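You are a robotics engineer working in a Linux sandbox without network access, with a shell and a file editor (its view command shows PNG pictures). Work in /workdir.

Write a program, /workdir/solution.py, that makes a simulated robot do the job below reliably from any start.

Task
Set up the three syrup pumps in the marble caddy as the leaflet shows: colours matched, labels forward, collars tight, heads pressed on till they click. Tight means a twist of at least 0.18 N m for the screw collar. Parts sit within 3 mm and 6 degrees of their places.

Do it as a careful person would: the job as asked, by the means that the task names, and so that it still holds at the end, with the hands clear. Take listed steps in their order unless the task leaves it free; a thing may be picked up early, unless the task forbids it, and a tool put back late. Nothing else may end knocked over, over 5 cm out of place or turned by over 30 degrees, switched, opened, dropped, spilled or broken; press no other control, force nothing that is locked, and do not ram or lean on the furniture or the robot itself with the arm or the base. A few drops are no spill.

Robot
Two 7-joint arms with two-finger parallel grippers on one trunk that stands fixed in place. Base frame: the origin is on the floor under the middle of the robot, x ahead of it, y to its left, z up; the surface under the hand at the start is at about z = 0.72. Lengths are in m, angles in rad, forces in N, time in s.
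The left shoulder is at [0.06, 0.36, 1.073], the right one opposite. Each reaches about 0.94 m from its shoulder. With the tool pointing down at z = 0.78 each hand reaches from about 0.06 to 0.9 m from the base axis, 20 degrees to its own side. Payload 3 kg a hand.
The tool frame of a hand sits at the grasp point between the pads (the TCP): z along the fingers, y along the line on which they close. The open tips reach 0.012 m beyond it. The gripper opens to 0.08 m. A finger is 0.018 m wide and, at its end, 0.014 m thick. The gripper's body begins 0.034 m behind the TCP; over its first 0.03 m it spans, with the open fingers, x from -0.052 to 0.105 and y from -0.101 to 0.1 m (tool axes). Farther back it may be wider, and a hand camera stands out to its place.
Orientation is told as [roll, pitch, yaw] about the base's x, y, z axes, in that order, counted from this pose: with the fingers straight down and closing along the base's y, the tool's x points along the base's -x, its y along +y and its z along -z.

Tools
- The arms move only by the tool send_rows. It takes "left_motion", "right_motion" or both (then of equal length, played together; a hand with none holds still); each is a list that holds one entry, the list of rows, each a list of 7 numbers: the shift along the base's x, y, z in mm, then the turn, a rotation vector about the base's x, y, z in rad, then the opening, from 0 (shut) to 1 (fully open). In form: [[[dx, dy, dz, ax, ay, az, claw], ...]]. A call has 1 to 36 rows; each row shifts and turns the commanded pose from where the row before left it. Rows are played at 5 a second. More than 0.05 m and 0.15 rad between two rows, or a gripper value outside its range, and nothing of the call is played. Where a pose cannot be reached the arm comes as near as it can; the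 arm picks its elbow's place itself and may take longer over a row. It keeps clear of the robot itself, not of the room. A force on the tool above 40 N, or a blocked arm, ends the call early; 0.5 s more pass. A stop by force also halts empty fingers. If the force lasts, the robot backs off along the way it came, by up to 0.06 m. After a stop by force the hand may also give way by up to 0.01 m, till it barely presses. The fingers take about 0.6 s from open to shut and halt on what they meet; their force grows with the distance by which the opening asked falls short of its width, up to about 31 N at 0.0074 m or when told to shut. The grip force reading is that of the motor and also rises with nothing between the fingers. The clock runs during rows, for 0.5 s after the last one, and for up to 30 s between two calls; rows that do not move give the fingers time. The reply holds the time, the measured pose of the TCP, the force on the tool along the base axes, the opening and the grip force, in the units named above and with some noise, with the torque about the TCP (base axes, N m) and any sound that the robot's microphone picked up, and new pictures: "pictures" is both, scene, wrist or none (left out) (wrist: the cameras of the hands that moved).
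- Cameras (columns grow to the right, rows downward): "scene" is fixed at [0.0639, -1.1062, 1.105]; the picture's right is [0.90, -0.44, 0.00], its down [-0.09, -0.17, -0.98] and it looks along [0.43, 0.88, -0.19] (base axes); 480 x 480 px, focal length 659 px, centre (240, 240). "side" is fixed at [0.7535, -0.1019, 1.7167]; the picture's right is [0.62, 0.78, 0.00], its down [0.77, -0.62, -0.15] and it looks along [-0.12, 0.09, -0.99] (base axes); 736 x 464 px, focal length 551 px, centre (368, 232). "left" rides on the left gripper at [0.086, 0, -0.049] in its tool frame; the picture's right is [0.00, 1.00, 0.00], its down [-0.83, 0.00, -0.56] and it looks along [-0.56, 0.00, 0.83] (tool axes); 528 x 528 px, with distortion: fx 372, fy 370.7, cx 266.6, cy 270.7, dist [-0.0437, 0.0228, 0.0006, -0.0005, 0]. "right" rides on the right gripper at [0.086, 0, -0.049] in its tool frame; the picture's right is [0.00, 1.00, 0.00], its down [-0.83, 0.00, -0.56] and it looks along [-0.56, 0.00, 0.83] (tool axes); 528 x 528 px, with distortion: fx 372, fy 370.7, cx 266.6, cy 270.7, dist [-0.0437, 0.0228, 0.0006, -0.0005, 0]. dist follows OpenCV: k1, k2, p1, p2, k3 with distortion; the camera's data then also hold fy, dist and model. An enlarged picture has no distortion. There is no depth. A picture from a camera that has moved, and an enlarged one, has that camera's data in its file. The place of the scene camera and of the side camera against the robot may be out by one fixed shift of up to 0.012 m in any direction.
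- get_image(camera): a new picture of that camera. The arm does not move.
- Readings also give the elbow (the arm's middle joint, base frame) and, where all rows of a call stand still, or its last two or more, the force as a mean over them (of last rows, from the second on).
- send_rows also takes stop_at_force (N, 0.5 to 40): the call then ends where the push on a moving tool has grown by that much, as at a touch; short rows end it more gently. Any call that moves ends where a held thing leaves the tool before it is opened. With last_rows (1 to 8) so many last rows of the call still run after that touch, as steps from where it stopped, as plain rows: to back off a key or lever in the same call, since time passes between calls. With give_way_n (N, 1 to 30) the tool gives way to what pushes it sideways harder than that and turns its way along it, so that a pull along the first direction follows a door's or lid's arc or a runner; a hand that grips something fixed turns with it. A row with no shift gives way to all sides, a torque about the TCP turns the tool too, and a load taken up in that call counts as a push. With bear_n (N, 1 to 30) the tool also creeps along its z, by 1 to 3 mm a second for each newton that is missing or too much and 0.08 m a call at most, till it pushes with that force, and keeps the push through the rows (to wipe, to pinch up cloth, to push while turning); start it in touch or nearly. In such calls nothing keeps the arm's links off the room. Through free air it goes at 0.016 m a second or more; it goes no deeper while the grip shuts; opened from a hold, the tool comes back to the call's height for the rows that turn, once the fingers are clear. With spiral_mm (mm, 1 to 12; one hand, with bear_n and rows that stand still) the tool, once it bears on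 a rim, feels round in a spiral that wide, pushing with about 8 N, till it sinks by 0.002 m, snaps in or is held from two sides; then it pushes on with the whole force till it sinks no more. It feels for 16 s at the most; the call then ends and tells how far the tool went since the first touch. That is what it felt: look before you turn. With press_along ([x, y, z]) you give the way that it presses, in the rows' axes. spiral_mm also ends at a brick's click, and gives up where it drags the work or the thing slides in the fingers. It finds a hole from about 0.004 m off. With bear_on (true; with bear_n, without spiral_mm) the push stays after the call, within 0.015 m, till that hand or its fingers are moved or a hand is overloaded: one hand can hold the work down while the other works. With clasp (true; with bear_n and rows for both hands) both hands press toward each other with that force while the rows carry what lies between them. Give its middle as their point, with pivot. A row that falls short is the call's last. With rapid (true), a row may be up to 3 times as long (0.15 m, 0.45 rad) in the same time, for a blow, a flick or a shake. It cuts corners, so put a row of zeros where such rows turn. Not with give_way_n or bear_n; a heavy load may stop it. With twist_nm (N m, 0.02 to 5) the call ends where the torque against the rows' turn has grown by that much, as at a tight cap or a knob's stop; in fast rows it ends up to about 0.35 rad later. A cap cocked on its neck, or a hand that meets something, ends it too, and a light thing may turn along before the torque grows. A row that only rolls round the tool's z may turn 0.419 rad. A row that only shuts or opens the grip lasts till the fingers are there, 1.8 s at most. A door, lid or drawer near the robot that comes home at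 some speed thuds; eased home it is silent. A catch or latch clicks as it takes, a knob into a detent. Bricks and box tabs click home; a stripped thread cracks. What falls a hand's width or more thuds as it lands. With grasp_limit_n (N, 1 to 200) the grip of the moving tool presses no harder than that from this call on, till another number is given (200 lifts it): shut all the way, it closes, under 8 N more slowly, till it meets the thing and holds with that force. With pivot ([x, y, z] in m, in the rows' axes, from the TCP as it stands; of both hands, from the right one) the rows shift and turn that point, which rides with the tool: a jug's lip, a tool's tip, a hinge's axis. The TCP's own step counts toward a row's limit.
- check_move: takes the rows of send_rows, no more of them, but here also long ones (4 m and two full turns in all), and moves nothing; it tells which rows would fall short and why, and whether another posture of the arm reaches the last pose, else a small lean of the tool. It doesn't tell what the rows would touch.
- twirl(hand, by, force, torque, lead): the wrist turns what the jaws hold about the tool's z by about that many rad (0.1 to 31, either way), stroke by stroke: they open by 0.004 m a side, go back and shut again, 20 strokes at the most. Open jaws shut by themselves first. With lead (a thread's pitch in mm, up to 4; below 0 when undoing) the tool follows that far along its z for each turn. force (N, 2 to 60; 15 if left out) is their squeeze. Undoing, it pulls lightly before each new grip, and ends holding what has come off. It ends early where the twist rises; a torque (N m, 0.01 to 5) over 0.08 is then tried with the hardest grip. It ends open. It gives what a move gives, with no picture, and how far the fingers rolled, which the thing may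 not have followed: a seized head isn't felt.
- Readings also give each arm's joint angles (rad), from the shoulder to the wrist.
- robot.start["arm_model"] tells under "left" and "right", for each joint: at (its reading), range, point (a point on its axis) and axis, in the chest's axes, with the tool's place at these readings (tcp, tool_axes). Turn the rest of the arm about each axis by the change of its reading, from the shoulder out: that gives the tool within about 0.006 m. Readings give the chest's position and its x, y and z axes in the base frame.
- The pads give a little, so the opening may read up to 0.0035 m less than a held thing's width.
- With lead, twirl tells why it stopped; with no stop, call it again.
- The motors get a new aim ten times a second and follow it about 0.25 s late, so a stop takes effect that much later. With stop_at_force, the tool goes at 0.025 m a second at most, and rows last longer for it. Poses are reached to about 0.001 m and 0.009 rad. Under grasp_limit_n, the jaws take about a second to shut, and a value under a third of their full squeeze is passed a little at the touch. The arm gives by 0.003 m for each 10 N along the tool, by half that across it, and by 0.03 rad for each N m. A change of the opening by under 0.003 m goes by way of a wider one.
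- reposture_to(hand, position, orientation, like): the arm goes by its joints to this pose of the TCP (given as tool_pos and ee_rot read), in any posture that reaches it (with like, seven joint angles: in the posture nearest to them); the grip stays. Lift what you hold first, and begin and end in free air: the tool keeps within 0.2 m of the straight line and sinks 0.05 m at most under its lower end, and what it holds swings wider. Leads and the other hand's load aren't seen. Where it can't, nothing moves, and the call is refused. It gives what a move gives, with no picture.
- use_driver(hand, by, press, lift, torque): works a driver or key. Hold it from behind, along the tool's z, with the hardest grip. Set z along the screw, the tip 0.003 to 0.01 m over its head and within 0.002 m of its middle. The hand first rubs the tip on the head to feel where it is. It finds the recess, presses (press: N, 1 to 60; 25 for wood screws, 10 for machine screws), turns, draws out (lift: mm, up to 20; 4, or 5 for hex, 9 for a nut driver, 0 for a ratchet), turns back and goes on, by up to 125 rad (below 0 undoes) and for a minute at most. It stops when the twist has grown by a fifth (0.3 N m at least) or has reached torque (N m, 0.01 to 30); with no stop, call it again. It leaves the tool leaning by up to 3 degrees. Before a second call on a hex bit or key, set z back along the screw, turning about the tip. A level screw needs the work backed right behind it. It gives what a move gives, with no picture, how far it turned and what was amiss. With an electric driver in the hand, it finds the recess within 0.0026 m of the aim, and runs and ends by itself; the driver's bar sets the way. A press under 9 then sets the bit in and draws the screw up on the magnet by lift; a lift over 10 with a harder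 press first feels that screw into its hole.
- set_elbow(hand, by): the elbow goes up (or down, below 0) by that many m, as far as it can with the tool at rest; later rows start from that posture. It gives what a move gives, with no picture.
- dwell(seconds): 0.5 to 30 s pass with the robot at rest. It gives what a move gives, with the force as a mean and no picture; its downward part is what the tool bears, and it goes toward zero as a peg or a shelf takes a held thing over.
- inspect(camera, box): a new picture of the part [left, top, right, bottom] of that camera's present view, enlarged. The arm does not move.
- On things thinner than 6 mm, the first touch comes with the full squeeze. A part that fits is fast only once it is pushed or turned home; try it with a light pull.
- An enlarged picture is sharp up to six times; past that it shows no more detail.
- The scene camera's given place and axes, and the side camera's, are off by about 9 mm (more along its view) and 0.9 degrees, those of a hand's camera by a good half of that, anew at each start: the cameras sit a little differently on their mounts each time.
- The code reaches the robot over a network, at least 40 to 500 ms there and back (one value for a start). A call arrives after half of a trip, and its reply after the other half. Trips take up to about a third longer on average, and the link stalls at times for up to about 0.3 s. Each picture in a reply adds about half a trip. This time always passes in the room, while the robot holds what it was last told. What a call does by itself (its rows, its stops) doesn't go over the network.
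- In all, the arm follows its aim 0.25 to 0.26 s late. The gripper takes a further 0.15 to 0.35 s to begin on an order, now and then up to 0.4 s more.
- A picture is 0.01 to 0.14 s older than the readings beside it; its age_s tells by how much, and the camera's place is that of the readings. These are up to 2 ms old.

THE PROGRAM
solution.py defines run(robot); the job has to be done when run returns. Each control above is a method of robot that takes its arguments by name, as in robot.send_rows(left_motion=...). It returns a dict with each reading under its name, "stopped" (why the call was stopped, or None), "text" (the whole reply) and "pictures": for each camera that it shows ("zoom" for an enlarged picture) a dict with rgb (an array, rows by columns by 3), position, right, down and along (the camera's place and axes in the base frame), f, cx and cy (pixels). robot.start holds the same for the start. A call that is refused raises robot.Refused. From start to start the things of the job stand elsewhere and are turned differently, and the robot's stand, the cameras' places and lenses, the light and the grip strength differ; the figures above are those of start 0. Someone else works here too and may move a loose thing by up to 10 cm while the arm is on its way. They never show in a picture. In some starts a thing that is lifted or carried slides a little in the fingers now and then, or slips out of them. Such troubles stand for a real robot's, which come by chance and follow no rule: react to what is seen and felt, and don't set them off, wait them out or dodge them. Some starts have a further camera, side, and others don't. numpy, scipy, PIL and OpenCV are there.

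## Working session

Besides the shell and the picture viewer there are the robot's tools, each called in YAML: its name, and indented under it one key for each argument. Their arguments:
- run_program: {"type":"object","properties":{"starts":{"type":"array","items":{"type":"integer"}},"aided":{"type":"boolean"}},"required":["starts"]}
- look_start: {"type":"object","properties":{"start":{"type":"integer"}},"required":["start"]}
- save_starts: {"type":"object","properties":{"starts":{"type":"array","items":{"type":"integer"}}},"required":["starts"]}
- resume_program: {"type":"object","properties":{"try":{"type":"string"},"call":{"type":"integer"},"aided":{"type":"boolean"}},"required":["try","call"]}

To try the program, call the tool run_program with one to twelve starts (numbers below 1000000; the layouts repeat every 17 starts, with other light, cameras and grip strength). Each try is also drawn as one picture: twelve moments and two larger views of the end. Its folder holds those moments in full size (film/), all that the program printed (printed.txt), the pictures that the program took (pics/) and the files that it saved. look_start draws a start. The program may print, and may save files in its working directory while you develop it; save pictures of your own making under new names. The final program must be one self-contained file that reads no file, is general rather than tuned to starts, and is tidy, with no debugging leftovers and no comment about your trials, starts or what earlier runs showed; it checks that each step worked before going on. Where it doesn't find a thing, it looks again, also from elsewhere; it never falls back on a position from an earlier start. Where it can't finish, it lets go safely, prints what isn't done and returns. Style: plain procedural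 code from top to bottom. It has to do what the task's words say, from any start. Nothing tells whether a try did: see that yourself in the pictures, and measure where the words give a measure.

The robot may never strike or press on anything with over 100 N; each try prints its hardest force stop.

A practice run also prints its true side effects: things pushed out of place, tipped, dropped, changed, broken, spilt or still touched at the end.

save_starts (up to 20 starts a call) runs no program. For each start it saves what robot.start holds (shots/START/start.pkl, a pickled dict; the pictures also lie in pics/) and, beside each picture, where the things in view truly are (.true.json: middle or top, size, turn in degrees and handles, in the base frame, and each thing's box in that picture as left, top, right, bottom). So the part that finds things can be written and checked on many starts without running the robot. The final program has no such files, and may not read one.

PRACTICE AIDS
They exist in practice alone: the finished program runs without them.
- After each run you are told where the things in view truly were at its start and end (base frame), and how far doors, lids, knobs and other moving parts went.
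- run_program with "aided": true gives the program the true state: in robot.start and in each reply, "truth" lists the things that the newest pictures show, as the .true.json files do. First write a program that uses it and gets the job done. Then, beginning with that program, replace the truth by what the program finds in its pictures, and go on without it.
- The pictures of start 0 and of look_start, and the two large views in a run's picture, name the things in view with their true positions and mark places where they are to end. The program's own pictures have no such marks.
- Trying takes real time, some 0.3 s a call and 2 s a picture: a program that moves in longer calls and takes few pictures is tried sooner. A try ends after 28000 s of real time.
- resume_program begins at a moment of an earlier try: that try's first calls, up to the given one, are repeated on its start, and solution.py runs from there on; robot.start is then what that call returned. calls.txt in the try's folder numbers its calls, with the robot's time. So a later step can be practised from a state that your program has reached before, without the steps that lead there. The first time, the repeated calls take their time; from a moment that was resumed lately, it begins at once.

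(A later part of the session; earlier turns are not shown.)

View /workdir/tmp/a.png

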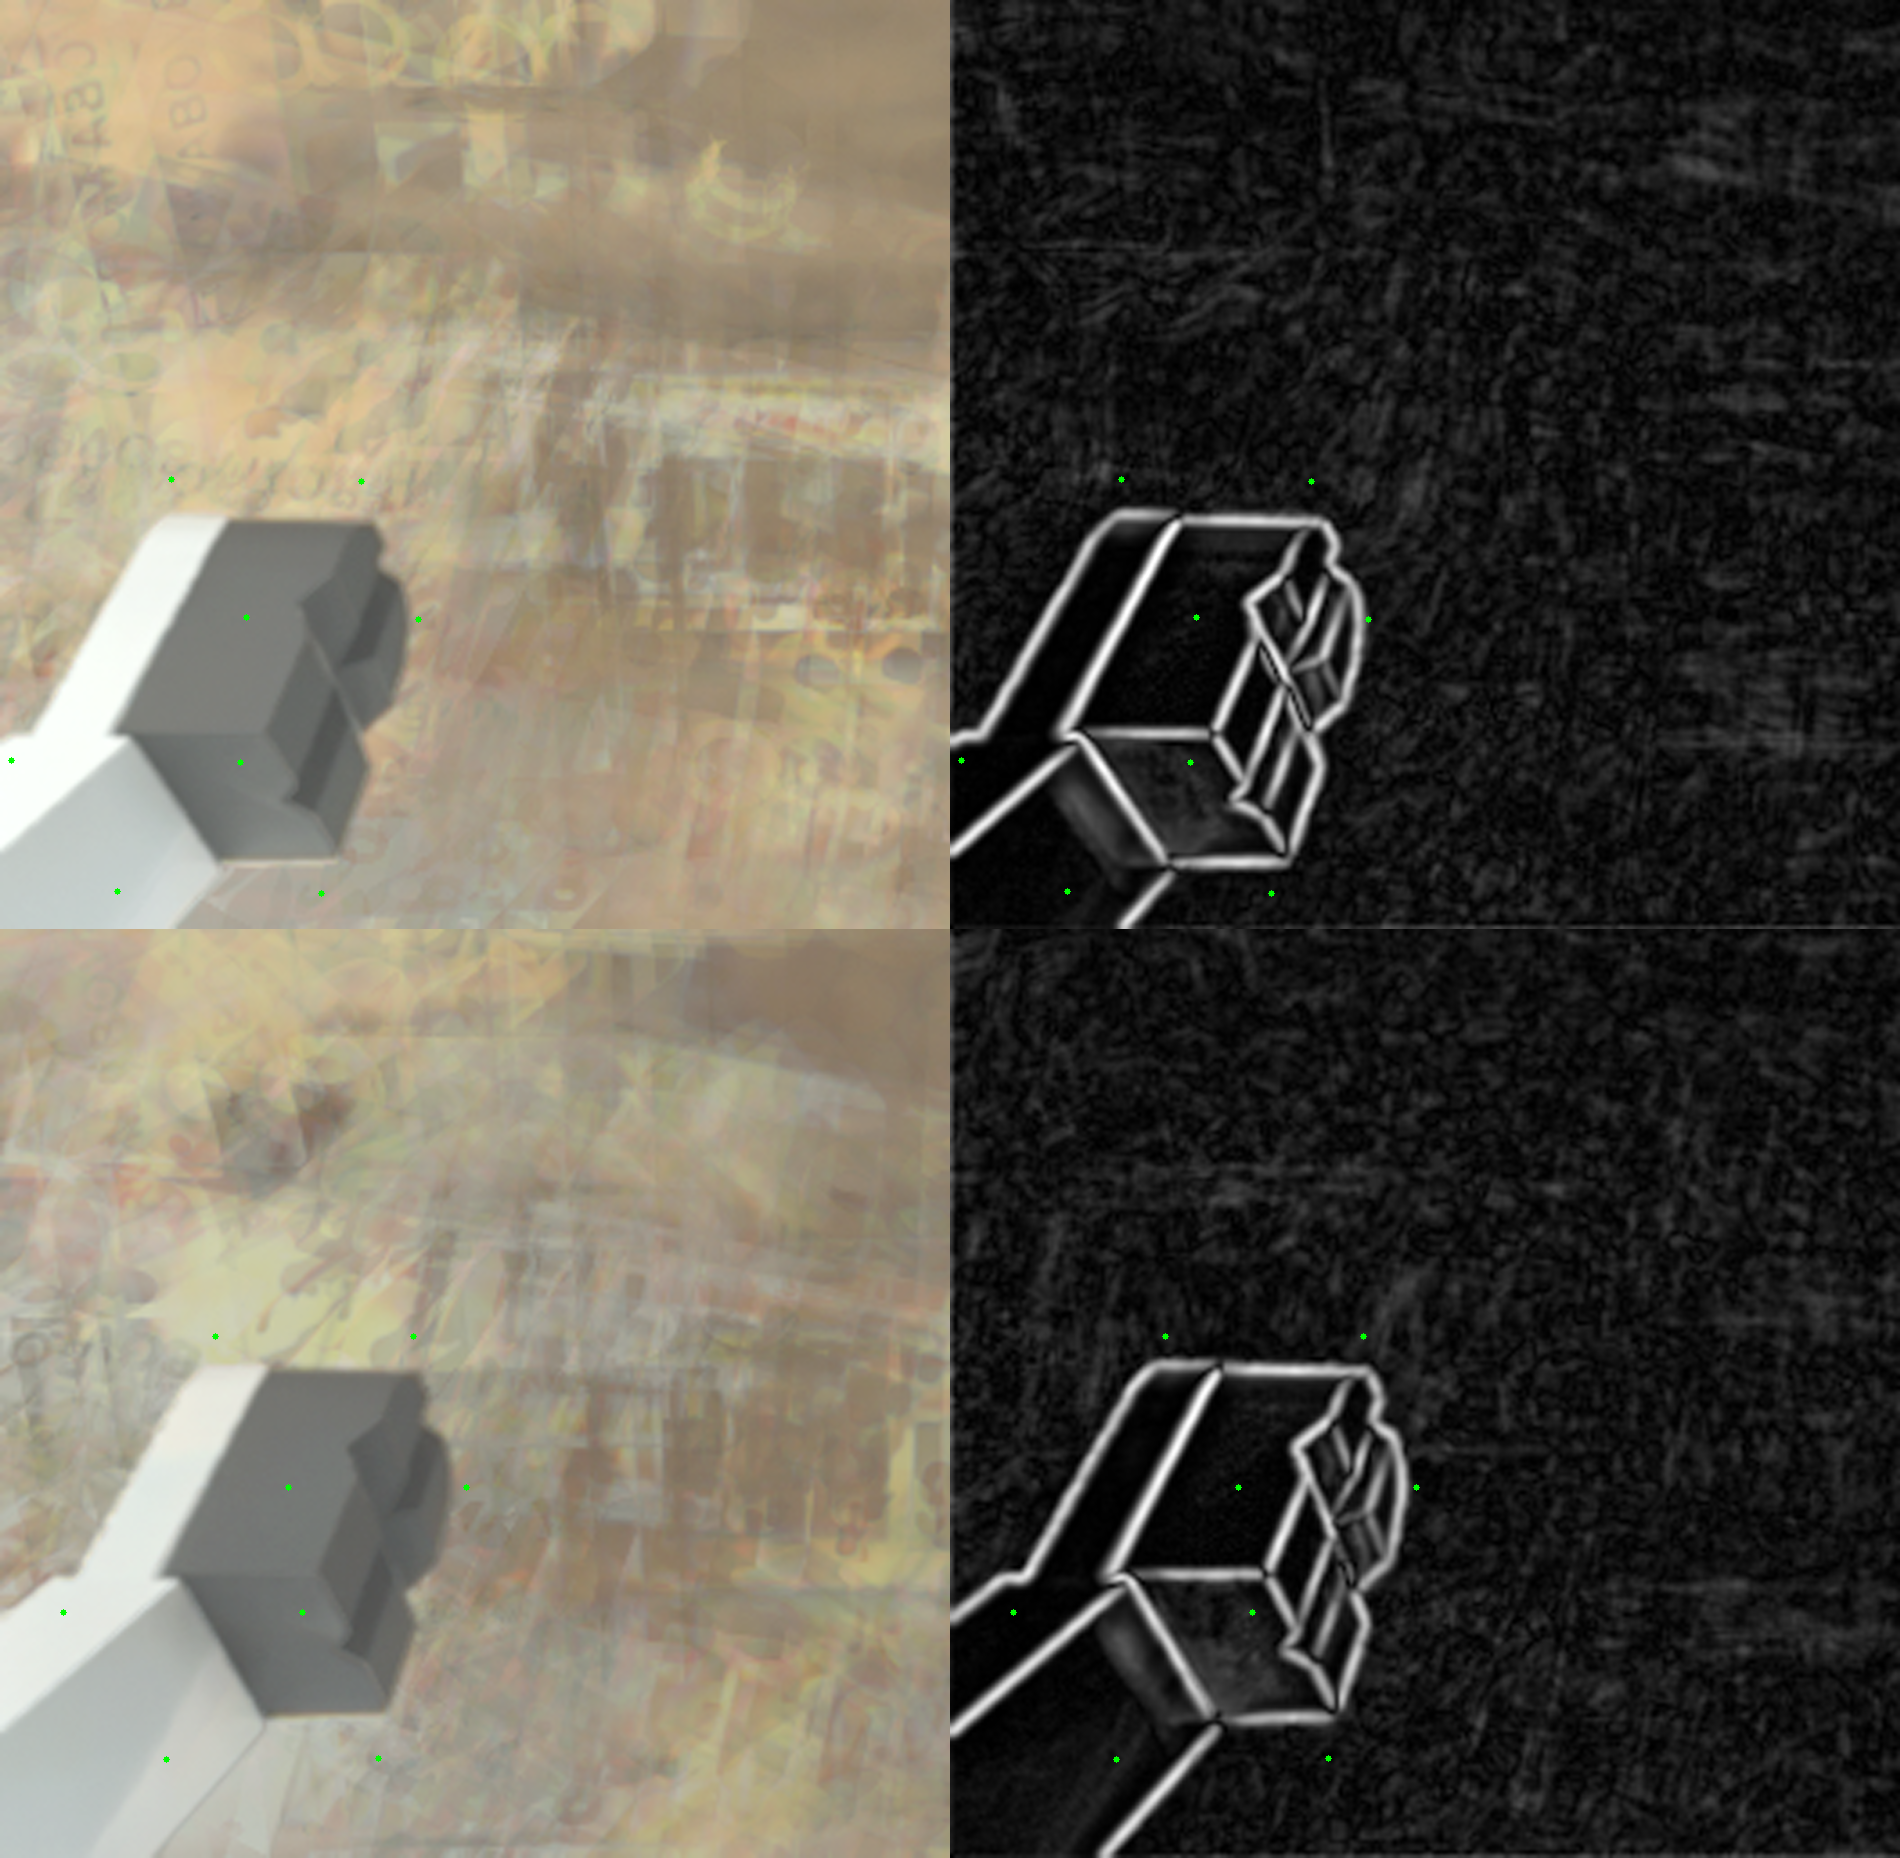

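```bash
cd /workdir && wc -l src/*.py && cat src/a_motion.py src/b_vision.py
```

```text
  126 src/a_motion.py
  162 src/b_vision.py
  226 src/c_models.py
  359 src/d_plan.py
   47 src/debug.py
  207 src/e_stock.py
  315 src/f_job.py
 1442 total
import itertools
import math

import cv2
import numpy as np
from scipy import fft
from scipy.optimize import least_squares
from scipy.spatial.transform import Rotation

HANDS = ("right", "left")
SIDE = {"right": -1, "left": 1}
UP = np.array([0.0, 0.0, 1.0])
TOOL_DOWN = np.diag([-1.0, 1.0, -1.0])
UPPER_ARM, FOREARM, WRIST_LENGTH = 0.3266, 0.3928, 0.207
CAMERA_PLACE, CAMERA_AXIS = np.array([0.086, 0.0, -0.049]), np.array([-0.56, 0.0, 0.83])
PARK = (0.36, 0.55, 1.12)
# x, y (toward the hand's own side), z, pitch, yaw (as for the right hand)
STATIONS = [(0.46, 0.29, 1.08, 0.40, 0.0), (0.46, 0.08, 1.08, 0.40, 0.0), (0.62, 0.06, 1.08, 0.20, 0.0),
            (0.67, 0.29, 1.08, 0.25, 0.0), (0.62, 0.16, 1.05, 0.15, -1.3), (0.60, 0.10, 0.99, -0.15, 0.4),
            (0.56, 0.26, 1.07, 0.20, 1.6), (0.72, 0.27, 1.07, 0.30, 1.6), (0.76, 0.08, 1.07, 0.45, 3.3),
            (0.79, 0.28, 1.07, 0.45, 3.1)]

S = {}


class Trouble(Exception):
    """Something is not as it should be."""


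def call(name, **arguments):
    S["reply"] = getattr(S["robot"], name)(**arguments)
    S["clicks"] += any(word in str(S["reply"].get("heard")) for word in ("snap", "click"))
    return S["reply"]


def wrap(angle):
    return (angle + np.pi) % (2 * np.pi) - np.pi


def matrix(angles):
    return Rotation.from_euler("xyz", angles).as_matrix()


def shoulder(hand):
    return np.array([0.06, 0.36 * SIDE[hand], 1.073])


def bearing(hand, position):
    away = np.asarray(position) - shoulder(hand)
    return np.arctan2(away[..., 1], away[..., 0])


def unwind(hand, position, yaw):
    middle = bearing(hand, position) - SIDE[hand] * np.pi / 4
    return middle + wrap(yaw - middle)


def tool(hand):
    position = np.array(S["reply"][hand + "_tool_pos"], float)
    angles = np.array(S["reply"][hand + "_ee_rot"], float)
    guess = bearing(hand, position) + SIDE[hand] * S["reply"][hand + "_joint angles"][6]
    angles[2] = guess + wrap(angles[2] - guess)
    return position, angles


def send(hand, rows, **options):
    rows = [[float(value) for value in row] + [S["claw"][hand]] for row in rows]
    pictures = options.pop("pictures", "none")
    while True:
        reply = call("send_rows", **{hand + "_motion": [rows[:36]]}, **options,
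                     pictures=pictures if len(rows) <= 36 else "none")
        rows = rows[36:]
        if reply["stopped"] or not rows:
            return reply


def route(start, start_angles, position, angles):
    """A smooth way between two poses on which the wrist goes straight, so that it stays within reach."""
    count = math.ceil(1.5 * max(np.linalg.norm(position - start) / 0.035, np.linalg.norm(angles - start_angles) / 0.13, 0.6))
    share = np.linspace(0, 1, count + 1)[:, None]
    share = share * share * (3 - 2 * share)
    turns = Rotation.from_euler("xyz", start_angles + share * (angles - start_angles))
    lean = turns.apply(UP * WRIST_LENGTH) * [1, 1, 0]
    return start + lean[0] + share * (position + lean[-1] - start - lean[0]) - lean, turns


def move(hand, position, angles, rest=2, **options):
    points, turns = route(*tool(hand), np.array(position, float), np.array(angles, float))
    rows = np.c_[np.diff(points, axis=0) * 1000, (turns[1:] * turns[:-1].inv()).as_rotvec()]
    reply = send(hand, list(rows) + [[0] * 6] * rest, **options)
    if reply["stopped"]:
        raise Trouble("the %s hand met something on its way" % hand)
    return reply


def rise(hand, by, **options):
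    position, angles = tool(hand)
    return move(hand, position + UP * by, angles, **options)


def settle(hand, position, angles, within=0.0005):
    for _ in range(4):
        now, now_angles = tool(hand)
        if np.linalg.norm((now - position) * [1, 1, 0.5]) < within and abs(now_angles - angles).max() < 0.008:
            break
        move(hand, position, angles)


def set_jaws(hand, opening, **options):
    S["claw"][hand] = min(opening / 0.08, 1.0)
    return send(hand, [[0] * 6] * 3, **options)[hand + "_gripper_width"]


def lower(hand, position, angles, force, step):
    """Goes down to a pose step by step, holding the line; tells whether it met something on the way."""
    for _ in range(60):
        now, now_angles = tool(hand)
        drop = min(now[2] - position[2], step)
        if drop < 0.0004:
            break
        shift = np.r_[0.7 * (position - now)[:2], -drop] * 1000
        turn = 0.5 * Rotation.from_matrix(matrix(angles) @ matrix(now_angles).T).as_rotvec()
        count = math.ceil(drop / 0.003)
        if send(hand, [np.r_[shift, turn] / count] * count, stop_at_force=force)["stopped"]:
            return True
    return False


def edge_field(image):
    """Edge direction as (cos 2a, sin 2a), scaled by the edge's strength against its surroundings."""
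    gx, gy = cv2.Scharr(image, cv2.CV_32F, 1, 0) / 32, cv2.Scharr(image, cv2.CV_32F, 0, 1) / 32
    mean = np.full((1, 3), 1 / 3, np.float32)
    xx, yy, xy = (cv2.transform(product, mean) for product in (gx * gx, gy * gy, gx * gy))
    scale = np.sqrt((xx + yy + 1e-7) * (cv2.GaussianBlur(xx + yy, (0, 0), 3) + 0.015 ** 2))
    return np.dstack([(xx - yy) / scale, 2 * xy / scale])


def project(view, points):
    local = (points - view["p"]) @ view["R"]
    depth = np.maximum(local[..., 2], 1e-3)
    x, y = np.clip(local[..., 0] / depth, -3, 3), np.clip(local[..., 1] / depth, -3, 3)
    k1, k2, p1, p2, k3 = view["D"].tolist()
    r2 = x * x + y * y
    gain = 1 + r2 * (k1 + r2 * (k2 + r2 * k3))
    (fx, _, cx), (_, fy, cy), _ = view["K"].tolist()
    return np.stack([fx * (x * gain + 2 * p1 * x * y + p2 * (r2 + 2 * x * x)) + cx,
                     fy * (y * gain + p1 * (r2 + 2 * y * y) + 2 * p2 * x * y) + cy], -1)


def sample(image, pixels):
    return cv2.remap(image, np.asarray(pixels, np.float32), None, cv2.INTER_LINEAR)


def place_camera(view):
    fix = S["mount"][view["hand"]]
    view["R"] = view["R0"] @ Rotation.from_rotvec(fix[3:]).as_matrix()
    view["p"] = view["p0"] + view["R0"] @ fix[:3]


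def mask_fingers(view, margin):
    mask = np.zeros(view["rgb"].shape[:2], np.uint8)
    mask[3:-3, 3:-3] = 1
    position, axes = view["tool"]
    for side in (-1, 1):
        corners = [[x * (half + margin), side * (view["width"] / 2 + y), z]
                   for z, half, thick in ((0.012 + margin, 0.009, 0.015), (-0.008, 0.0105, 0.02), (-0.034, 0.0115, 0.03))
                   for x in (-1, 1) for y in (-margin, thick + margin)]
        outline = project(view, position + np.array(corners) @ axes.T)
        cv2.fillConvexPoly(mask, cv2.convexHull(outline.astype(np.int32)), 0)
    view["mask"] = mask


def make_view(hand, reply):
    picture = reply["pictures"][hand]
    axes = np.column_stack([picture["right"], picture["down"], picture["along"]])
    view = {"hand": hand, "rgb": picture["rgb"], "D": np.array(picture.get("dist", np.zeros(5)), float),
            "K": np.array([[picture["f"], 0, picture["cx"]], [0, picture.get("fy", picture["f"]), picture["cy"]], [0, 0, 1]]),
            "R0": Rotation.from_matrix(axes).as_matrix(), "p0": np.array(picture["position"], float),
            "tool": (np.array(reply[hand + "_tool_pos"], float), matrix(reply[hand + "_ee_rot"]) @ TOOL_DOWN),
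            "width": reply[hand + "_gripper_width"]}
    view["log"] = cv2.GaussianBlur(np.log(view["rgb"].astype(np.float32) + 10), (0, 0), 0.7)
    view["field"] = edge_field(view["log"])
    place_camera(view)
    mask_fingers(view, 0.001)
    return view


def look(hand):
    return make_view(hand, send(hand, [[0] * 6] * 2, pictures="wrist"))


def levelled_grey(view, blur, gain):
    grey = view["log"].mean(2)
    return np.clip(128 + gain * (grey - cv2.GaussianBlur(grey, (0, 0), blur)), 0, 255).astype(np.uint8)


def ray_gaps(views, first, second, rays_first, rays_second):
    axes, places = np.array([view["R"] for view in views]), np.array([view["p"] for view in views])
    a, b = np.einsum("nij,nj->ni", axes[first], rays_first), np.einsum("nij,nj->ni", axes[second], rays_second)
    base, normal = places[second] - places[first], np.cross(a, b)
    size = (normal * normal).sum(1) + 1e-12
    along_a, along_b = (np.cross(base, b) * normal).sum(1) / size, (np.cross(base, a) * normal).sum(1) / size
    gap = (base * normal).sum(1) / np.sqrt(size) / np.hypot(along_a, along_b) * views[0]["K"][0, 0]
    in_range = (np.minimum(along_a, along_b) > 0.1) & (np.maximum(along_a, along_b) < 1.5)
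    return gap, in_range, places[first] + a * along_a[:, None]


def calibrate(views):
    """Finds how the two hand cameras really sit, so that rays to the same spots meet, and the table's height."""
    features, matches = [], []
    finder = cv2.SIFT_create(1500, contrastThreshold=0.015, enable_precise_upscale=True)
    for view in views:
        mask_fingers(view, 0.012)
        keys, looks = finder.detectAndCompute(levelled_grey(view, 25, 120), view["mask"])
        small = np.array([key.size < 12 for key in keys])
        flat = cv2.undistortPoints(np.array([key.pt for key in keys])[small, None], view["K"], view["D"])[:, 0]
        rays = np.c_[flat, np.ones(len(flat))]
        features.append((rays / np.linalg.norm(rays, axis=1)[:, None], np.sqrt(looks / looks.sum(1)[:, None])[small]))
    for i, (rays, looks) in enumerate(features):
        for j, (other_rays, other_looks) in enumerate(features[:i]):
            if np.linalg.norm(views[i]["p"] - views[j]["p"]) > 0.05:
                likeness = looks @ other_looks.T
                best, top = likeness.argmax(1), np.partition(likeness, -2, axis=1)[:, -2:]
                good = (1 - top[:, 1] < 0.64 * (1 - top[:, 0])) & (likeness.argmax(0)[best] == np.arange(len(best)))
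                matches.append(np.c_[np.tile([i, j], (good.sum(), 1)), rays[good], other_rays[best[good]]])
    matches = np.vstack(matches)

    def gaps(fix, chosen):
        S["mount"] = {"right": fix[:6], "left": fix[6:]}
        for view in views:
            place_camera(view)
        return ray_gaps(views, chosen[:, 0].astype(int), chosen[:, 1].astype(int), chosen[:, 2:5], chosen[:, 5:])

    fix, usual = np.zeros(12), np.tile([0.02] * 3 + [0.04] * 3, 2)
    for gate, softness in ((15, 3), (4, 1), (1.5, 0.3)):
        gap, in_range, _ = gaps(fix, matches)
        kept = matches[in_range & (abs(gap) < gate)]
        fix = least_squares(lambda trial: np.r_[gaps(trial, kept)[0], trial / usual], fix,
                            loss="cauchy", f_scale=softness, x_scale=0.01).x
    gap, _, points = gaps(fix, kept)
    if len(kept) < 300 or np.median(abs(gap)) > 0.5:
        raise Trouble("the hand cameras' pictures don't agree")
    heights = np.arange(S["table"] - 0.06, S["table"] + 0.06, 0.0005)
    areas = [len(np.unique(np.rint(points[abs(points[:, 2] - z) < 0.001, :2] / 0.03), axis=0)) for z in heights]
    S["table"] = heights[np.convolve(areas, [1, 2, 3, 2, 1], "same").argmax()]
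    for view in views:
        mask_fingers(view, 0.001)


def depth_map(first, second):
    """Depths from two neighbouring views, for an ideal camera at the first one's place."""
    right = second["p"] - first["p"]
    base = np.linalg.norm(right)
    down = np.cross(first["R"][:, 2], right / base)
    down /= np.linalg.norm(down)
    axes = np.column_stack([right / base, down, np.cross(right / base, down)])
    rays = np.dstack(np.meshgrid(np.arange(-264, 264) / 372, np.arange(-264, 264) / 372) + (np.ones((528, 528)),)) @ axes.T
    images, masks = [], []
    for view in (first, second):
        pixels = project(view, view["p"] + rays)
        masks.append(cv2.erode(sample(view["mask"], pixels), np.ones((15, 15), np.uint8)))
        images.append(np.pad(sample(levelled_grey(view, 12, 200), pixels), ((0, 0), (96, 0)), constant_values=128))
    matcher = cv2.StereoSGBM_create(0, 96, 5, 200, 1600, 1, 31, 12, 60, 1, cv2.STEREO_SGBM_MODE_SGBM_3WAY)
    shift = matcher.compute(*images)[:, 96:] / 16
    partner = np.dstack(np.meshgrid(np.arange(528.0), np.arange(528.0)))
    partner[..., 0] -= shift
    detail = cv2.blur(abs(cv2.Sobel(images[0][:, 96:], cv2.CV_32F, 1, 0)), (3, 3))
    good = (shift > 8) & (masks[0] > 0) & (sample(masks[1], partner) > 0) & (detail > 12)
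    return first["p"], axes, rays, np.where(good, 372 * base / np.maximum(shift, 1), np.nan)


def raised_points(views, table):
    """Points above the table that several pairs of views agree on."""
    maps, found = [depth_map(*pair) for pair in zip(views[::2], views[1::2])], []
    for origin, _, rays, depth in maps:
        points = (origin + rays * depth[..., None])[::2, ::2].reshape(-1, 3)
        points = points[(points[:, 2] > table + 0.012) & (points[:, 2] < table + 0.33) & (points[:, 0] > 0.2)]
        agree, through = np.zeros(len(points)), np.zeros(len(points))
        for other_origin, axes, _, other_depth in maps:
            local = (points - other_origin) @ axes
            pixels = np.clip(np.rint(local[:, :2] / np.maximum(local[:, 2:], 0.01) * 372 + 264), 0, 527).astype(int)
            beyond = other_depth[pixels[:, 1], pixels[:, 0]] - local[:, 2]
            agree += abs(beyond) < 0.006
            through += beyond > 0.02
        found.append(points[(agree >= 2) & (agree > through)])
    found = np.vstack(found)
    cells, counts = np.unique(np.rint(found / 0.006), axis=0, return_counts=True)
    return cells[counts >= 3] * 0.006
```

```bash
cd /workdir && cat src/c_models.py
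```

```text
# A model is a table of edge points in mm, about the middle of the thing's foot, with its front toward -y:
# point, direction, the normals of the two faces that meet there, and the radius if it is a rod's outline.
def circle(z, radius, seen="always"):
    angle = np.linspace(0, 2 * np.pi, int(16 + 2 * radius), endpoint=False)
    out = np.c_[np.cos(angle), np.sin(angle), 0 * angle]
    normal = out * {"always": 0, "outside": 1, "inside": -1}[seen]
    return np.c_[out * radius + UP * z, np.cross(UP, out), normal, normal, 0 * angle]


def line(start, end, faces=((0, 0, 0), (0, 0, 0)), radius=0.0, spacing=3.5):
    start, end = np.array(start, float), np.array(end, float)
    length = np.linalg.norm(end - start)
    count = max(2, round(length / spacing))
    share = (np.arange(count)[:, None] + 0.5) / count
    return np.c_[start + share * (end - start), np.tile(np.r_[(end - start) / length, faces[0], faces[1], radius], (count, 1))]


def rod(start, end, radius, faces=((0, 0, 0), (0, 0, 0)), spacing=2):
    return np.vstack([line(start, end, faces, side * radius, spacing) for side in (-1, 1)])


def frame(x, y, z, half_x, half_y, seen="always", corner=0):
    edges = []
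    for nx, ny in ((1, 0), (0, 1), (-1, 0), (0, -1)):
        middle = np.array([x + nx * half_x, y + ny * half_y, z])
        half = np.array([-ny * (half_x - corner), nx * (half_y - corner), 0])
        normal = np.array([nx, ny, 0]) * (seen == "outside")
        edges.append(line(middle - half, middle + half, (normal, normal)))
    return np.vstack(edges)


def rounded_box(half, low, high, radius):
    edges, inner = [], half - radius
    for nx, ny in ((1, 0), (0, 1), (-1, 0), (0, -1)):
        face, turned = np.array([nx, ny, 0]), np.array([-ny, nx, 0])
        one, other = inner * (face + turned), inner * (face - turned)
        edges.append(rod(one + UP * (low + radius), one + UP * (high - radius), radius, (face, turned), 3.5))
        for z, lid in ((low + radius, -UP), (high - radius, UP)):
            edges.append(rod(one + UP * z, other + UP * z, radius, (face, lid), 3.5))
    return np.vstack(edges)


POCKETS = (-85, 0, 85)
MODELS = {
    "caddy": np.vstack([frame(0, 0, 34, 130, 42), frame(0, 0, 0, 130, 42, "outside")]
                       + [frame(x, 0, 34, 24.1, 24.1) for x in POCKETS] + [frame(x, -33, 34, 24.7, 4.5) for x in POCKETS]),
    "bottle": np.vstack([circle(128, 12.4), circle(100, 12.6), rod((0, 0, 102), (0, 0, 126), 12.7),
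                         frame(0, 0, 84, 20.75, 20.75, corner=3), rounded_box(23, 0, 100, 5)]),
    "ring": np.vstack([circle(9, 18.7), circle(9, 14.2), circle(0.3, 19, "outside"), circle(0.1, 14, "inside")]),
    "pump": np.vstack([circle(146, 4), circle(132, 7), circle(114, 12.25), rod((0, 0, 133), (0, 0, 146), 4),
                       rod((0, 0, 116), (0, 0, 132), 7), circle(112, 12.25, "outside")]),
    "collar": np.vstack([circle(19, 17), circle(18.9, 7.6), circle(1, 16.9, "outside"), rod((0, 0, 2), (0, 0, 16), 17.5)]),
    "head": np.vstack([circle(24, 11), circle(22.3, 12.9), circle(0, 10.5, "outside"), rod((0, -14, 19.4), (0, -32, 19.4), 2.9)]),
}
MOUTH = np.vstack([circle(128, 12.2), circle(128, 10.2), rod((0, 0, 112), (0, 0, 126), 12.7)])
NEAR_PUMP = np.vstack([circle(146, 3.4), circle(132, 6.4), circle(114, 11.65), circle(132, 4, "outside"), circle(114, 7, "outside"),
                       rod((0, 0, 133), (0, 0, 145), 4), rod((0, 0, 116), (0, 0, 131), 7)])
LIFTED_PUMP = np.vstack([circle(114, 11.8, "outside"), rod((0, 0, 116), (0, 0, 131), 7), rod((0, 0, 82), (0, 0, 104), 7.5, spacing=3),
                         circle(79.6, 7.6, "outside"), rod((0, 0, 2), (0, 0, 66), 2.6, spacing=4), circle(0.6, 2.5, "outside")])
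# The room that each thing takes: outlines at their heights, solid from there down to the height given.
SOLIDS = {
    "caddy": [(frame(0, 0, 34, 131, 43), 0)],
    "bottle": [(frame(0, 0, 100, 23, 23), 0), (circle(128, 12.7), 100)],
    "ring": [(circle(9, 19), 0)],
    "pump": [(circle(112, 3), 0), (circle(114, 12.3), 100), (circle(132, 7.5), 78), (circle(146, 4), 132)],
    "collar": [(circle(19, 17.5), 0)],
    "head": [(circle(24, 13), 0), (frame(0, -24, 23, 3, 15), 13)],
}


def model_of(thing, views):
    """The model that suits: only the mouth of a bottle in the caddy, and a pump with its chamfers from near by."""
    if thing["kind"] == "bottle" and thing["pocket"] is not None:
        return MOUTH
    return NEAR_PUMP if thing["kind"] == "pump" and len(views) < 4 else MODELS[thing["kind"]]


def solids(thing):
    return [thing["p"] + np.vstack([top[:, :3], top[:, :3] * [1, 1, 0] + UP * low]) @ thing["R"].T / 1000
            for top, low in SOLIDS[thing["kind"]]]


def heading(axes):
    return math.atan2(axes[1, 0] - axes[0, 1], axes[0, 0] + axes[1, 1])


def spin(yaw):
    return matrix([0, 0, yaw])


def edge_pixels(model, position, axes, view):
    """The model's edge points that a view can show: in space, in the picture, and their normals in the picture."""
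    points, along = position + model[:, :3] @ axes.T / 1000, model[:, 3:6] @ axes.T
    sight = view["p"] - points
    sight /= np.linalg.norm(sight, axis=1)[:, None]
    across = np.cross(along, sight)
    length = np.linalg.norm(across, axis=1)
    outward = across / (length[:, None] + 1e-9) * np.sign(model[:, 12:])
    points = points + outward * abs(model[:, 12:]) / 1000
    one, other = model[:, 6:9] @ axes.T, model[:, 9:12] @ axes.T
    facing = np.where(model[:, 12] == 0, np.maximum((one * sight).sum(1), (other * sight).sum(1)) > 0.15,
                      np.minimum((one * outward).sum(1), (other * outward).sum(1)) > -0.05)
    pixels = project(view, points)
    shown = (facing | ~model[:, 6:12].any(1)) & (length > 0.3) & (sample(view["mask"], pixels[None])[0] > 0)
    points, pixels = points[shown], pixels[shown]
    step = project(view, points + along[shown] * 1e-4) - pixels
    return points, pixels, np.c_[-step[:, 1], step[:, 0]] / np.linalg.norm(step, axis=1)[:, None]


def edge_profiles(view, pixels, normals, offsets):
    field = sample(view["field"], pixels[:, None] + normals[:, None] * offsets[:, None])
    return (field[..., 0] * (normals[:, :1] ** 2 - normals[:, 1:] ** 2) + field[..., 1] * 2 * normals[:, :1] * normals[:, 1:])


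def match(model, position, axes, views):
    """How well the model's edges lie on edges of the views: near 0 for chance, about 1 for a clear thing."""
    total, count = 0.0, 0
    for view in views:
        _, pixels, normals = edge_pixels(model, position, axes, view)
        if len(pixels):
            total += edge_profiles(view, pixels, normals, np.array([-0.7, 0, 0.7])).max(1).sum()
            count += len(pixels)
    return total / (count + 0.1 * len(model))


def fit(model, position, axes, views, spread, centre=None, basis=np.eye(3)):
    """Shifts and turns the model onto the views' edges; spread: how far off it may be along and about the basis."""
    spread, rounds = np.array(spread, float), 4
    random, offsets = np.random.default_rng(0), np.arange(-40, 40.1, 0.5)
    pivot = np.zeros(3) if centre is None else axes.T @ (centre - position)
    moved = np.zeros(6)
    for stage in range(rounds):
        centre, slopes, profiles = position + axes @ pivot, [], []
        for view in views:
            points, pixels, normals = edge_pixels(model, position, axes, view)
            if len(points):
                pull = np.column_stack([((project(view, points + e * 1e-5) - pixels) * normals).sum(1) / 1e-5 for e in np.eye(3)])
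                slopes.append(np.c_[pull @ basis, np.cross(points - centre, pull) @ basis] * spread)
                profiles.append(edge_profiles(view, pixels, normals, offsets))
        if not slopes:
            break
        slopes, profiles = np.vstack(slopes).astype(np.float32), np.vstack(profiles).astype(np.float32)
        starts = np.arange(len(slopes)) * len(offsets) + len(offsets) // 2
        mean, shape = np.zeros(6), np.eye(6) * 0.4 ** stage
        for _ in range(7):
            trials = mean + random.standard_normal((60 + 25 * np.count_nonzero(spread) ** 2, 6)) @ shape
            blur = np.clip(0.5 * np.median(np.linalg.norm(slopes @ shape.T, axis=1)), 0.8, 6)
            smooth = cv2.GaussianBlur(profiles, (0, 1), blur).ravel()
            shifts = np.clip(np.rint(2 * (trials.astype(np.float32) @ slopes.T)), -80, 80).astype(np.int32)
            scores = smooth[starts + shifts].mean(1) - 0.004 * ((trials + moved) ** 2 * (spread > 0)).sum(1)
            best = trials[np.argsort(scores)[-len(trials) // 10:]]
            shape = np.linalg.cholesky(0.8 * np.cov(best.T) + 0.2 * shape.T @ shape).T
            mean = best.mean(0)
        moved += mean
        axes = Rotation.from_rotvec(basis @ (mean * spread)[3:]).as_matrix() @ axes
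        position = centre + basis @ (mean * spread)[:3] - axes @ pivot
    return position, axes, match(model, position, axes, views)


def plane_field(views, z, xs, ys):
    """The edges that all views agree on at one height, as seen from above."""
    grid = np.stack(np.meshgrid(xs[::4], ys[::4]) + (np.full((len(ys) // 4, len(xs) // 4), z),), -1)
    grid[..., :2] += 1.5 * (xs[1] - xs[0])
    total, count = 0, 0
    for view in views:
        pixels = cv2.resize(project(view, grid).astype(np.float32), (len(xs), len(ys)))
        shown = cv2.erode(sample(view["mask"], pixels), np.ones((5, 5), np.uint8))
        total = total + edge_field(sample(view["log"], pixels)) * shown[..., None]
        count = count + shown.astype(np.float32)
    return total / (count[..., None] + 0.1 * len(views))


def candidates(kind, views, z, box, number):
    """The likeliest places and turns of an upright thing with its foot at height z within the box."""
    model, step = MODELS[kind], 0.002 if kind == "caddy" else 0.001
    level = model[(model[:, 5] == 0) & ~model[:, 6:12].any(1)].copy()
    level[:, :3] += np.cross(level[:, 3:6], UP) * level[:, 12:]
    half = int(np.linalg.norm(level[:, :2], axis=1).max() / 1000 / step) + 3
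    xs, ys = (low + step * (np.arange(int((high - low) / step + 2 * half) // 4 * 4) - half) for low, high in (box[:2], box[2:]))
    size = (fft.next_fast_len(len(ys)), fft.next_fast_len(len(xs)))
    spectra = {height: fft.fft2(cv2.GaussianBlur(plane_field(views, z + height / 1000, xs, ys), (0, 0), 0.9)
                                .view(np.complex64)[..., 0], size) for height in set(level[:, 2])}
    yaws = np.radians({"caddy": np.arange(0, 360, 2), "bottle": np.arange(0, 90, 6), "head": np.arange(0, 360, 8)}.get(kind, [0]))
    best, best_yaw = np.full((len(ys), len(xs)), -9.0), np.zeros((len(ys), len(xs)))
    for yaw in yaws:
        product = 0
        for height, spectrum in spectra.items():
            edges, kernel = level[level[:, 2] == height], np.zeros(size, np.complex64)
            columns, rows = np.rint((edges[:, :3] @ spin(yaw).T)[:, :2] / 1000 / step).astype(int).T
            np.add.at(kernel, (-rows, -columns), -np.exp(-2j * (np.arctan2(edges[:, 4], edges[:, 3]) + yaw)) / len(level))
            product = product + spectrum * fft.fft2(kernel)
        score = fft.ifft2(product).real[:len(ys), :len(xs)]
        best_yaw[score > best] = yaw
        best = np.maximum(best, score)
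    best, found = np.ascontiguousarray(best[half:-half, half:-half]), []
    for _ in range(number):
        row, column = np.unravel_index(best.argmax(), best.shape)
        found.append((np.array([xs[column + half], ys[row + half], z]), spin(best_yaw[row + half, column + half]), best.max()))
        cv2.circle(best, (int(column), int(row)), 12, -9, -1)
    return found


def tints(points, normal, position, axes, views):
    """The log colour of a patch of the thing in each view, or nan where the view doesn't show it."""
    points, result = position + np.asarray(points) @ axes.T / 1000, np.full((len(views), 3), np.nan)
    for row, view in zip(result, views):
        pixels, sight = project(view, points)[None], view["p"] - points.mean(0)
        if sample(view["mask"], pixels).all() and sight @ axes @ normal > 0.25 * np.linalg.norm(sight):
            row[:] = np.median(sample(view["log"], pixels)[0], 0)
    return result


def patch(xs, ys, zs):
    return np.stack(np.meshgrid(xs, ys, zs), -1).reshape(-1, 3)


def masked(view, things):
    """The view without the parts of it that these things cover."""
    mask = view["mask"].copy()
    for thing in things:
        for points in solids(thing):
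            if ((points - view["p"]) @ view["R"][:, 2]).min() > 0.01:
                cv2.fillConvexPoly(mask, cv2.convexHull(project(view, points).astype(np.int32)), 0)
    return dict(view, mask=mask)
```

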